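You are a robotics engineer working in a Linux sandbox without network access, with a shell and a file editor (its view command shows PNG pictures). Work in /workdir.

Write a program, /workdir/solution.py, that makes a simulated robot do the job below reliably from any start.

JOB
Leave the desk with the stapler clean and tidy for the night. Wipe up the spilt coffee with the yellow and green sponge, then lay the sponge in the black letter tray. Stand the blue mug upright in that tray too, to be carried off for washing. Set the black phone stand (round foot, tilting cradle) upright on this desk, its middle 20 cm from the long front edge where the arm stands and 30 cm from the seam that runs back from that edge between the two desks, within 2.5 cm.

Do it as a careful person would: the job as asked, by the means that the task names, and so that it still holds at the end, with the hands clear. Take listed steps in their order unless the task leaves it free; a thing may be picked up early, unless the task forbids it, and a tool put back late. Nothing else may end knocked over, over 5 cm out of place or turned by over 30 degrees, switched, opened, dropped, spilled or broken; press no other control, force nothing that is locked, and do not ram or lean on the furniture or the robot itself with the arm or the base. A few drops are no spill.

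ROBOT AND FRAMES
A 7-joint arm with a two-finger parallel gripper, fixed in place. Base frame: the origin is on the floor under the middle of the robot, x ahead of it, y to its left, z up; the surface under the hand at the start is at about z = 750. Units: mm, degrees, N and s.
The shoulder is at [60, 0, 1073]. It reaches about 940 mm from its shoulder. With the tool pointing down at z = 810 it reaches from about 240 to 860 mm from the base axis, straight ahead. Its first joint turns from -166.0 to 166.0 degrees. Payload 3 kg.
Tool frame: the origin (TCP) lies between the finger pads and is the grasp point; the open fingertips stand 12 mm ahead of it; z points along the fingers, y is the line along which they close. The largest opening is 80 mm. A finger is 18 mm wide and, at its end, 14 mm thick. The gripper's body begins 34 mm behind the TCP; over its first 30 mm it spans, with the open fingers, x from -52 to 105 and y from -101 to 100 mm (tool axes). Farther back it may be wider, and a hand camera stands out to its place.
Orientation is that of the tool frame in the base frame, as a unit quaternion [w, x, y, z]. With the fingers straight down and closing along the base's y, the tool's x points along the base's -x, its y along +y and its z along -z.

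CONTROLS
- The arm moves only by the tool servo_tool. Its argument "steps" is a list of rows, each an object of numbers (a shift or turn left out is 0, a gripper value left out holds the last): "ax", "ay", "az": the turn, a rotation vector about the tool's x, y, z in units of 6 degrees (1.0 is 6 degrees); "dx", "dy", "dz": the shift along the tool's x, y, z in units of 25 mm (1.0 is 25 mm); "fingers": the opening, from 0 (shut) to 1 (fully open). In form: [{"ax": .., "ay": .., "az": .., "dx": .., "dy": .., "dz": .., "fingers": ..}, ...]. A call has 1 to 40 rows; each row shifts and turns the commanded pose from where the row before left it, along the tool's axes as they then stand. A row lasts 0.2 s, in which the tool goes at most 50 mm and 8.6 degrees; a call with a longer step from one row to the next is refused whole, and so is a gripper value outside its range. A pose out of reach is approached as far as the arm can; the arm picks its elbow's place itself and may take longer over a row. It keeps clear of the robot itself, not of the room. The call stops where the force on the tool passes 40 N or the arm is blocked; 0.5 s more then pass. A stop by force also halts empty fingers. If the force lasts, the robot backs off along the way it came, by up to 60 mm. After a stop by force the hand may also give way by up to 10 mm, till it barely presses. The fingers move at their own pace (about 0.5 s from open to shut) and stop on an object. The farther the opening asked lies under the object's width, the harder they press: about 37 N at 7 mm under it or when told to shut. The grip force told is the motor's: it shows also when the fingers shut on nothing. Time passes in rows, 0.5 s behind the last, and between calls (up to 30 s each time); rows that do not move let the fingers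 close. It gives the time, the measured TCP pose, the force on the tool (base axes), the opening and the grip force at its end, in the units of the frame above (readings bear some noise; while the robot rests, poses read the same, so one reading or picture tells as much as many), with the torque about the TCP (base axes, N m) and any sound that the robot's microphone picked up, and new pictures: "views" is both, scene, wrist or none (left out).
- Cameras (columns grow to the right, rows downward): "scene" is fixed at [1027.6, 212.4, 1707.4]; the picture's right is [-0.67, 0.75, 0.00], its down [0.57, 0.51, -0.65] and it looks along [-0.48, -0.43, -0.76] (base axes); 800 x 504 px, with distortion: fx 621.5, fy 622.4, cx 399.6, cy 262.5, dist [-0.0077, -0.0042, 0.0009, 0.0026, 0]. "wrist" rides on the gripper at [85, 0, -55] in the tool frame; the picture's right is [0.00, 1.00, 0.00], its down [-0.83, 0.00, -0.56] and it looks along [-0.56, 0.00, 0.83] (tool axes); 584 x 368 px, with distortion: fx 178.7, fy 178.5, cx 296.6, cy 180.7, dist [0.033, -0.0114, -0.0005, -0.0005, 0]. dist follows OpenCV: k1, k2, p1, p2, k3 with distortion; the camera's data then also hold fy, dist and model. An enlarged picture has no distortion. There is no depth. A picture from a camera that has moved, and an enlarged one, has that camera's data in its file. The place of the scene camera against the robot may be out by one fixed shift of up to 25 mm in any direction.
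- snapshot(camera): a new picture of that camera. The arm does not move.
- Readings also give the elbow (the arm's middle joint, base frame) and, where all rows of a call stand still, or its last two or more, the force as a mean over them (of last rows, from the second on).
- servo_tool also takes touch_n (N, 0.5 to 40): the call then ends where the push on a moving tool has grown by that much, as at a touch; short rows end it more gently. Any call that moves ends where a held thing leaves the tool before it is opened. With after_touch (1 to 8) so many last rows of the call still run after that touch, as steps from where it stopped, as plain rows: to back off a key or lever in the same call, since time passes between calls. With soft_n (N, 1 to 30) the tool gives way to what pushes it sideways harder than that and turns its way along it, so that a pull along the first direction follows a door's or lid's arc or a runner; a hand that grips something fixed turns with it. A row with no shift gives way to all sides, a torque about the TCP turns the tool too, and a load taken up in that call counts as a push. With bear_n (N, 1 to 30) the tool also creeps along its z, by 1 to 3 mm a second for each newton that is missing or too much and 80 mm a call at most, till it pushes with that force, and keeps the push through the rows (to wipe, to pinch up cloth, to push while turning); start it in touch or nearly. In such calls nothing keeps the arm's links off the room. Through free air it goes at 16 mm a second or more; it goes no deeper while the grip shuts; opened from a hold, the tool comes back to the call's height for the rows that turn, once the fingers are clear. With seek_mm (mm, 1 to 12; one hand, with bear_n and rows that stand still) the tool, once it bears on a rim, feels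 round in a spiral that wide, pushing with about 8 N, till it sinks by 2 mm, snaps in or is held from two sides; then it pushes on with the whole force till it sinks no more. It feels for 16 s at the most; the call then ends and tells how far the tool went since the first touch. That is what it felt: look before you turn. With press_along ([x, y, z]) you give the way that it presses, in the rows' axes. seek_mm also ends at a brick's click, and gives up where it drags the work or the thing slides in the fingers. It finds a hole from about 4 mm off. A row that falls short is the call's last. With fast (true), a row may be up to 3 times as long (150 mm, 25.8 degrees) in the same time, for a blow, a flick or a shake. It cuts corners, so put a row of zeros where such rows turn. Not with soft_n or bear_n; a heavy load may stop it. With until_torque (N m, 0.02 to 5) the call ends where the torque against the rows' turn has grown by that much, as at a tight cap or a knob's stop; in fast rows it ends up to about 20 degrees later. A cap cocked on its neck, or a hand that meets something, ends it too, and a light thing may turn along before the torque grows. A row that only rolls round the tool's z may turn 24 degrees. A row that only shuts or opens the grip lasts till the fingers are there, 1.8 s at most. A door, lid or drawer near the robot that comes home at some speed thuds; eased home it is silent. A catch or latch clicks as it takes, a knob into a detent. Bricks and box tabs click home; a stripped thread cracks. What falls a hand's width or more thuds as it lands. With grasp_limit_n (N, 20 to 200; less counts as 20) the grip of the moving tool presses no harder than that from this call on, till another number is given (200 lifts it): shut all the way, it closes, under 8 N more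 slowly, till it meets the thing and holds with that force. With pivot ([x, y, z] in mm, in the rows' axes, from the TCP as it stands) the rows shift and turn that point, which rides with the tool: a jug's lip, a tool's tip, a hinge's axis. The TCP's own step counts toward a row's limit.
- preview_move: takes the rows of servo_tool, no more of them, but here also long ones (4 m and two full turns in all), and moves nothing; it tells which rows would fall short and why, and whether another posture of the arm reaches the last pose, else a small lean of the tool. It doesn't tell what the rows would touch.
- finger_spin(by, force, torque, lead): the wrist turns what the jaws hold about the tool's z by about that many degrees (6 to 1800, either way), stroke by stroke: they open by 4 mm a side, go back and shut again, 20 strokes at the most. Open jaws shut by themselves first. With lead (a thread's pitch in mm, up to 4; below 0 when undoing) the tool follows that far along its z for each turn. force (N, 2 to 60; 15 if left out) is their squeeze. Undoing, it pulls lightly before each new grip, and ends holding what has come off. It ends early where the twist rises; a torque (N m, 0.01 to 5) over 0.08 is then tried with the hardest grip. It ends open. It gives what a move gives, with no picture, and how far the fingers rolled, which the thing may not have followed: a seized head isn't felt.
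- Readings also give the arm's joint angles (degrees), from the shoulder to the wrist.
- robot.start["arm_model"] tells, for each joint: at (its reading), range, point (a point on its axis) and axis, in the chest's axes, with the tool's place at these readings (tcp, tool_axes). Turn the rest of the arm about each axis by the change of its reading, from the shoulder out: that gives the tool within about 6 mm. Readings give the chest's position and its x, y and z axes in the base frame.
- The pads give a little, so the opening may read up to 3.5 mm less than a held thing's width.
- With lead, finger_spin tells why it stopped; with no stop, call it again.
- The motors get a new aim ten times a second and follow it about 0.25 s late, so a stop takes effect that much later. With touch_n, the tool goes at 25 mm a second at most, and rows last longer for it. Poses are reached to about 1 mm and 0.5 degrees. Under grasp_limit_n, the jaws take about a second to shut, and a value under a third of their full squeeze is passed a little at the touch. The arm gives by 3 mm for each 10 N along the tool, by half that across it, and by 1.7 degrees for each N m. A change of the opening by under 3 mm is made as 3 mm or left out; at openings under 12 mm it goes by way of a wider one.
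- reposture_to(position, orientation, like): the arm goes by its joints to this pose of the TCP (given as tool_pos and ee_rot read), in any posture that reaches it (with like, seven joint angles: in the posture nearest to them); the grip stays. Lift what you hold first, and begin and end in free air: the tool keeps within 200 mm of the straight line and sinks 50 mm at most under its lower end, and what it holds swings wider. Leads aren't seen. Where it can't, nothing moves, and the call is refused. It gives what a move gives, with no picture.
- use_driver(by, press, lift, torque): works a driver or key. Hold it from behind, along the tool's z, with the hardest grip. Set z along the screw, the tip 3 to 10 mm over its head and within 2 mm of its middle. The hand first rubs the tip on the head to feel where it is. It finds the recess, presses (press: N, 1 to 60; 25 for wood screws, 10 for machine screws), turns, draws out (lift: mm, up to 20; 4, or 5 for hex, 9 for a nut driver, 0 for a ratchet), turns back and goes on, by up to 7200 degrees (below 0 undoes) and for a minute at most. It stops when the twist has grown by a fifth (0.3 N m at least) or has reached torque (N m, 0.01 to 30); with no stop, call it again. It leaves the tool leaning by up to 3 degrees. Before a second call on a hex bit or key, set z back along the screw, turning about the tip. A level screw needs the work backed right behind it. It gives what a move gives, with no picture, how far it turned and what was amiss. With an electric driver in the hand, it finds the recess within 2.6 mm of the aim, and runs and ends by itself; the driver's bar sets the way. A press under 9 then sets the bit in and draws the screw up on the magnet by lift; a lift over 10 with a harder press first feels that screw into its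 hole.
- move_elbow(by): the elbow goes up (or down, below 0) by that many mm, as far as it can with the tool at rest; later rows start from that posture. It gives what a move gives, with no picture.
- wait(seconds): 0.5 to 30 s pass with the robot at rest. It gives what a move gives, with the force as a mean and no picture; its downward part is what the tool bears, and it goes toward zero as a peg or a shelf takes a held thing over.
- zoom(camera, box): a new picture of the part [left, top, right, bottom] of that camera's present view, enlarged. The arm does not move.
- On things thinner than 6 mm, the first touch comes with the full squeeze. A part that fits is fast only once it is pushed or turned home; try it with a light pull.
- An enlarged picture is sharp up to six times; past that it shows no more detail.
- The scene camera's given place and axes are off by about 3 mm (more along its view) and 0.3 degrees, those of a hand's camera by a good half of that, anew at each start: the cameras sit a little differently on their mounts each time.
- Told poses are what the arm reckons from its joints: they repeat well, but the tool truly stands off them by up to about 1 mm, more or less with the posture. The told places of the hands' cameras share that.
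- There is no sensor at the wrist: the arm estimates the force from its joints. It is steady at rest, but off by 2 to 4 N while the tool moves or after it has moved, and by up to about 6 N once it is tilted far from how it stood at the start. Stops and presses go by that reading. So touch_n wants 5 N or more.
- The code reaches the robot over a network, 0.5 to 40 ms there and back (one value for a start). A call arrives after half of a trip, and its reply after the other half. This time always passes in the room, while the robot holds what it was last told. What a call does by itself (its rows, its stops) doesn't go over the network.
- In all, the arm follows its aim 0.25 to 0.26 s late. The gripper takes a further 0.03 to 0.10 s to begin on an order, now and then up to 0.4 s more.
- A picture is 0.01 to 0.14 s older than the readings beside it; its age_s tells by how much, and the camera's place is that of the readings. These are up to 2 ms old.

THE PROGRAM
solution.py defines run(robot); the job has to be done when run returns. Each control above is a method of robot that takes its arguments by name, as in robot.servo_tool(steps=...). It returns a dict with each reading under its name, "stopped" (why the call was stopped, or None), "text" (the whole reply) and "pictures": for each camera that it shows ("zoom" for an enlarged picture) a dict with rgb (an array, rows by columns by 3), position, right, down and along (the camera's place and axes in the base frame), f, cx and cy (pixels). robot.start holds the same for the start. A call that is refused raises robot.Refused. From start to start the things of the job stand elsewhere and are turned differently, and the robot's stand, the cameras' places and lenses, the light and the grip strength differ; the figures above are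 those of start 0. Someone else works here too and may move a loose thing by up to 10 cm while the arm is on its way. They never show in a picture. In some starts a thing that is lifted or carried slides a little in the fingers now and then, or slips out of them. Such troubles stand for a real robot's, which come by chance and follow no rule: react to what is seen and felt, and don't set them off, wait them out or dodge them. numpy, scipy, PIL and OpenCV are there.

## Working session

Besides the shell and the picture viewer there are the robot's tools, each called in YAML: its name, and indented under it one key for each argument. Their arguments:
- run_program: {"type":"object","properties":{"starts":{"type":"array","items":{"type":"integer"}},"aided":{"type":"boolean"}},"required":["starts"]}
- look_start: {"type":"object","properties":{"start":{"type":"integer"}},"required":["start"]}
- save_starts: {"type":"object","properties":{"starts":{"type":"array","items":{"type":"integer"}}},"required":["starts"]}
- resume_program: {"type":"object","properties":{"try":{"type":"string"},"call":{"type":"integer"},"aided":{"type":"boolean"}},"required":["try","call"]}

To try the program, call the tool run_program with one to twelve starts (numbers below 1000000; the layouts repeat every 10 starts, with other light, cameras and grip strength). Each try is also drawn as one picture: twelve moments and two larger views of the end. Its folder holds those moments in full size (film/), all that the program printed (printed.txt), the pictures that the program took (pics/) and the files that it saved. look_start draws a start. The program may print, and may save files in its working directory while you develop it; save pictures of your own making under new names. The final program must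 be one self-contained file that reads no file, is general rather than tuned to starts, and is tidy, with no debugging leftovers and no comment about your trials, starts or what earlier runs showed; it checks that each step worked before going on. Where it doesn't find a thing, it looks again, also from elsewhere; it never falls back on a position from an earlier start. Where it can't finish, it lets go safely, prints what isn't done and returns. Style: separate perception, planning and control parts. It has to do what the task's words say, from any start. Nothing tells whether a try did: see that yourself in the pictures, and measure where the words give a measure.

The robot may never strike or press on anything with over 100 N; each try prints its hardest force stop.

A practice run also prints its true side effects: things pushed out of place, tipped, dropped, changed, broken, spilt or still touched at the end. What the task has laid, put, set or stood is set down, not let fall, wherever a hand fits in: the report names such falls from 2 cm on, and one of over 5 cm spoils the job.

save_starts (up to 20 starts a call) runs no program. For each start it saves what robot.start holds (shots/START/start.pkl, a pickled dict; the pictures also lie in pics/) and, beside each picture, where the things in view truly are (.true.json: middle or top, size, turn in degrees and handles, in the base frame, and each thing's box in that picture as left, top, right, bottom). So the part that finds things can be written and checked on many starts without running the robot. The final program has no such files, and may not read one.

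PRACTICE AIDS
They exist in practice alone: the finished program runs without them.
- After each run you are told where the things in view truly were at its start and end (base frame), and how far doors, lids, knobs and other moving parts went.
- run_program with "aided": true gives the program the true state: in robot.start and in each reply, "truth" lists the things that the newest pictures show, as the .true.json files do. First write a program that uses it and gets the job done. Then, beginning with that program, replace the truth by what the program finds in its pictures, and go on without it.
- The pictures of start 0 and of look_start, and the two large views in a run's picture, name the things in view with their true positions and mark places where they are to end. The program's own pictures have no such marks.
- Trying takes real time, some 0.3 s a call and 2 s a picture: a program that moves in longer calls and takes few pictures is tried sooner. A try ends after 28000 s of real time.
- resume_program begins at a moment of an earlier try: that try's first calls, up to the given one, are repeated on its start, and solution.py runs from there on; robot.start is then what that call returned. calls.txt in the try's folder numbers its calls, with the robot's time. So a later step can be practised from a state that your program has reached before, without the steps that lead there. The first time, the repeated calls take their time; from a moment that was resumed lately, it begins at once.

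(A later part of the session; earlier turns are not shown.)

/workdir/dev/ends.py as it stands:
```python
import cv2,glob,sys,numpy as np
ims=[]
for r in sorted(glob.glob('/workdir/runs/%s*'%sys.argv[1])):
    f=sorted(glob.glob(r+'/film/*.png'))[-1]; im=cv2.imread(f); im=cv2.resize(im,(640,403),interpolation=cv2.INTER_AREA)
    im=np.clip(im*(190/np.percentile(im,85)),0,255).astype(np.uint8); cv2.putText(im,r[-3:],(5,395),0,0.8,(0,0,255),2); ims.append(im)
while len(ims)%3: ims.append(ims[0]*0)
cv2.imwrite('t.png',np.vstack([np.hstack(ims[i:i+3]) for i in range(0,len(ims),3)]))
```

```bash
cd /workdir/dev && python3 ends.py 036 && python3 - <<'E'
import numpy as np
end={200:(498,-100),201:(151,498),202:(450,-100),203:(148,449),204:(402,-158),205:(249,444),206:(152,501),207:(201,452),208:(396,-159),209:(400,-154)}
goal=[(500,-100),(150,500),(450,-100),(150,450),(400,-150),(250,450),(150,500),(200,450),(400,-150),(400,-150)]
print({s:round(float(np.hypot(*(np.array(p)-goal[s%10]))),1) for s,p in end.items()})
E
cat /workdir/runs/036*/printed.txt; md5sum ../solution.py /workdir/runs/036_start209/solution.py
```

```text
{200: 2.0, 201: 2.2, 202: 0.0, 203: 2.2, 204: 8.2, 205: 6.1, 206: 2.2, 207: 2.2, 208: 9.8, 209: 4.0}
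Setback in trying to put the mug in the tray: the mug may have been moved.
The desk is clean and tidy.
The desk is clean and tidy.
Setback in trying to put the mug in the tray: the mug may have been moved.
The desk is clean and tidy.
The desk is clean and tidy.
The desk is clean and tidy.
The desk is clean and tidy.
The desk is clean and tidy.
The desk is clean and tidy.
Setback in trying to put the mug in the tray: the mug may have been moved.
The desk is clean and tidy.
The desk is clean and tidy.
fab5ad770f4316d8a4d8163e72938e1e  ../solution.py
fab5ad770f4316d8a4d8163e72938e1e  /workdir/runs/036_start209/solution.py
```

View /workdir/dev/t.png

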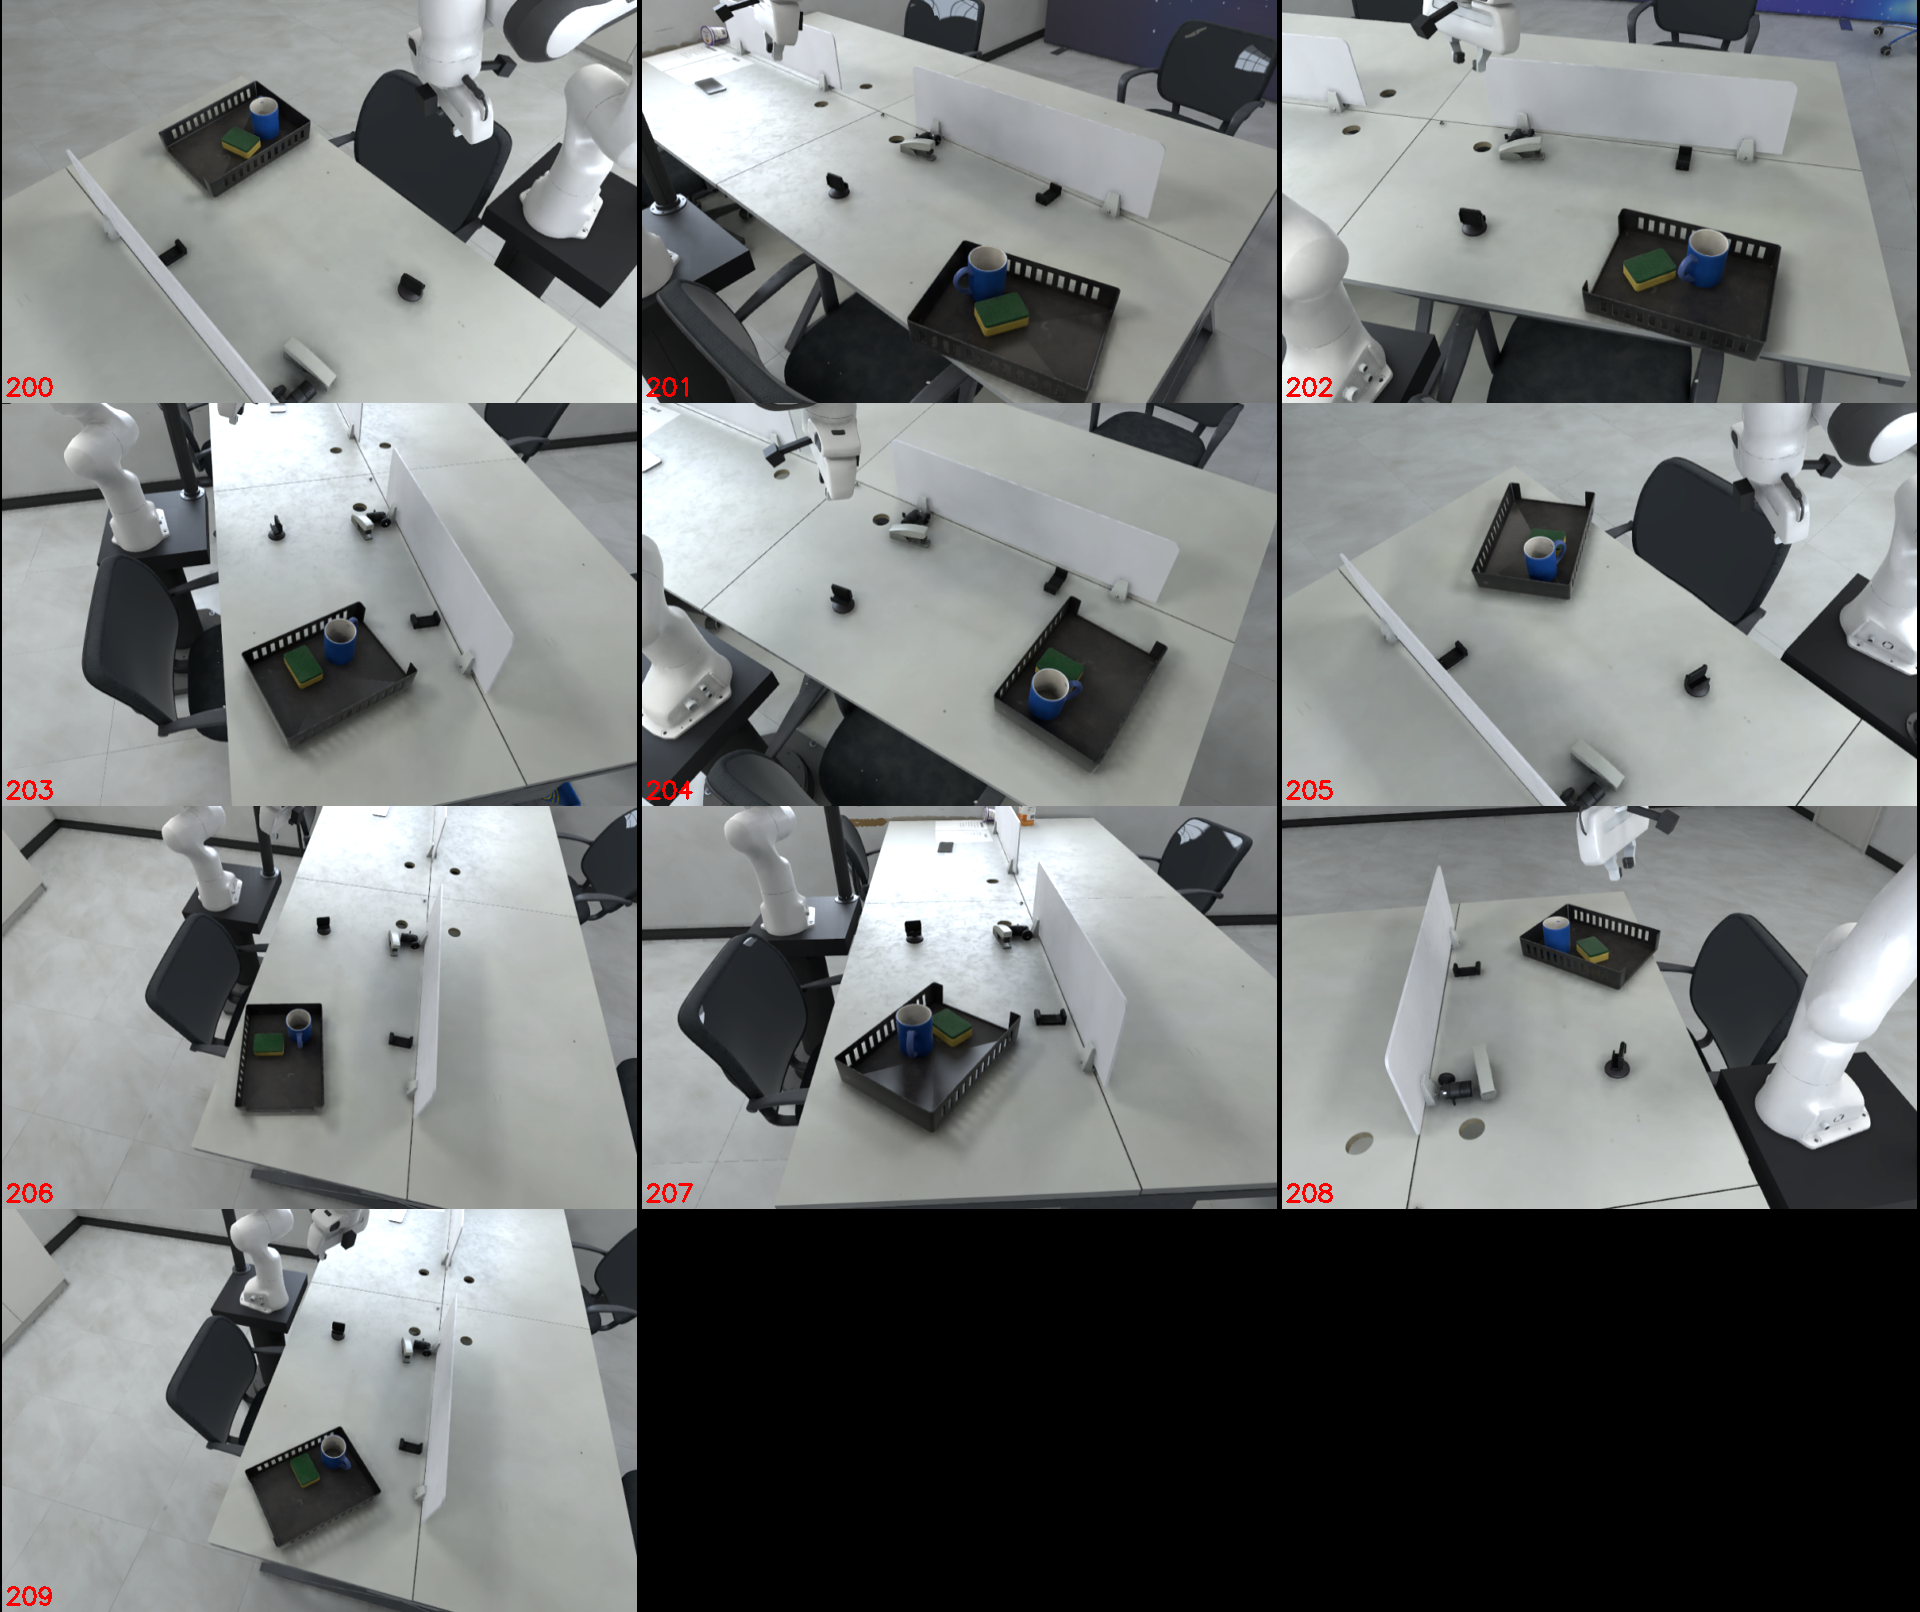

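View /workdir/runs/036_start208/film.png

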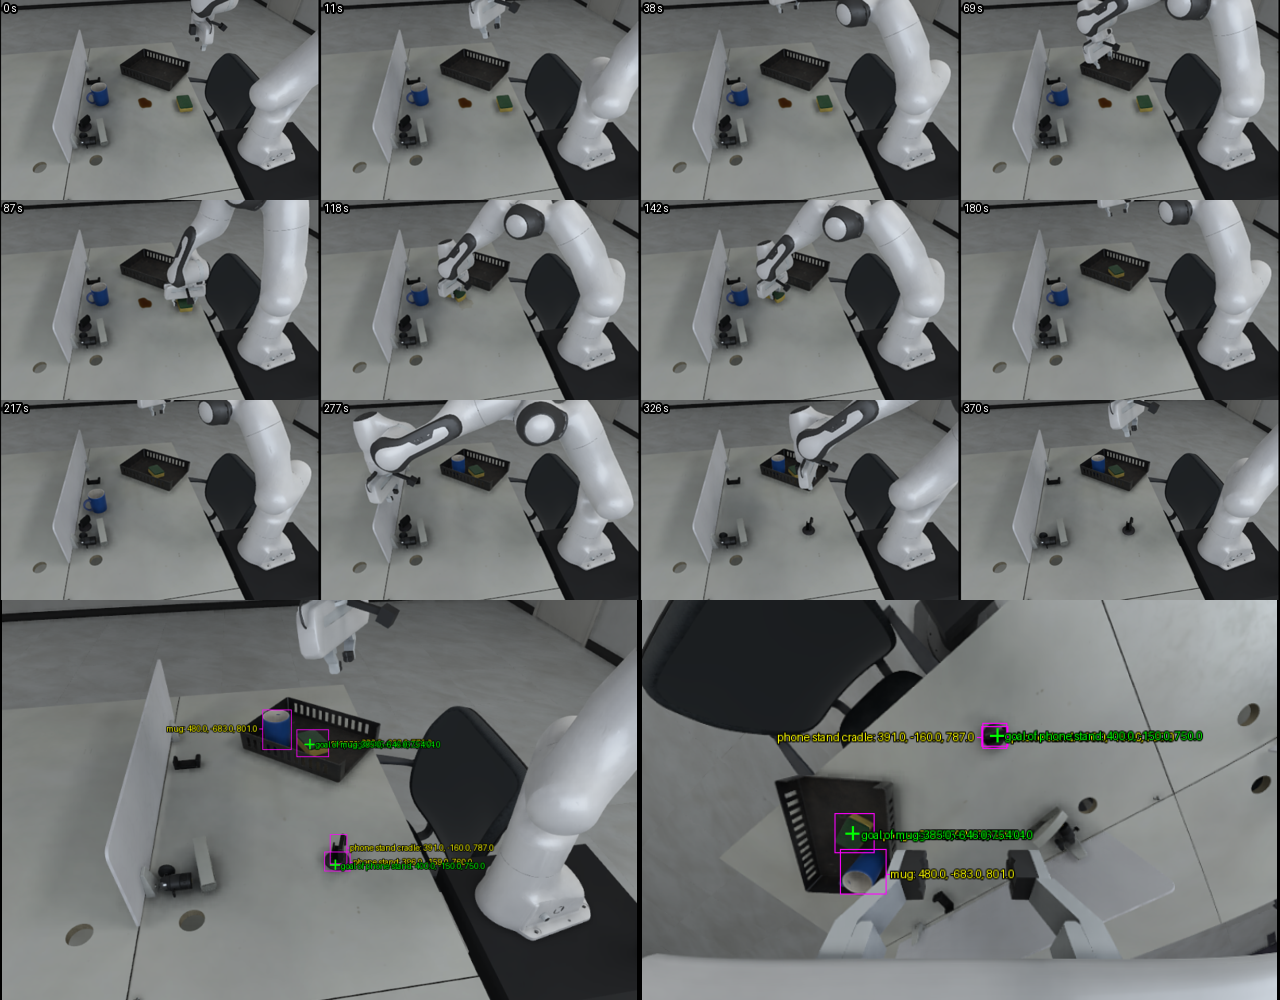

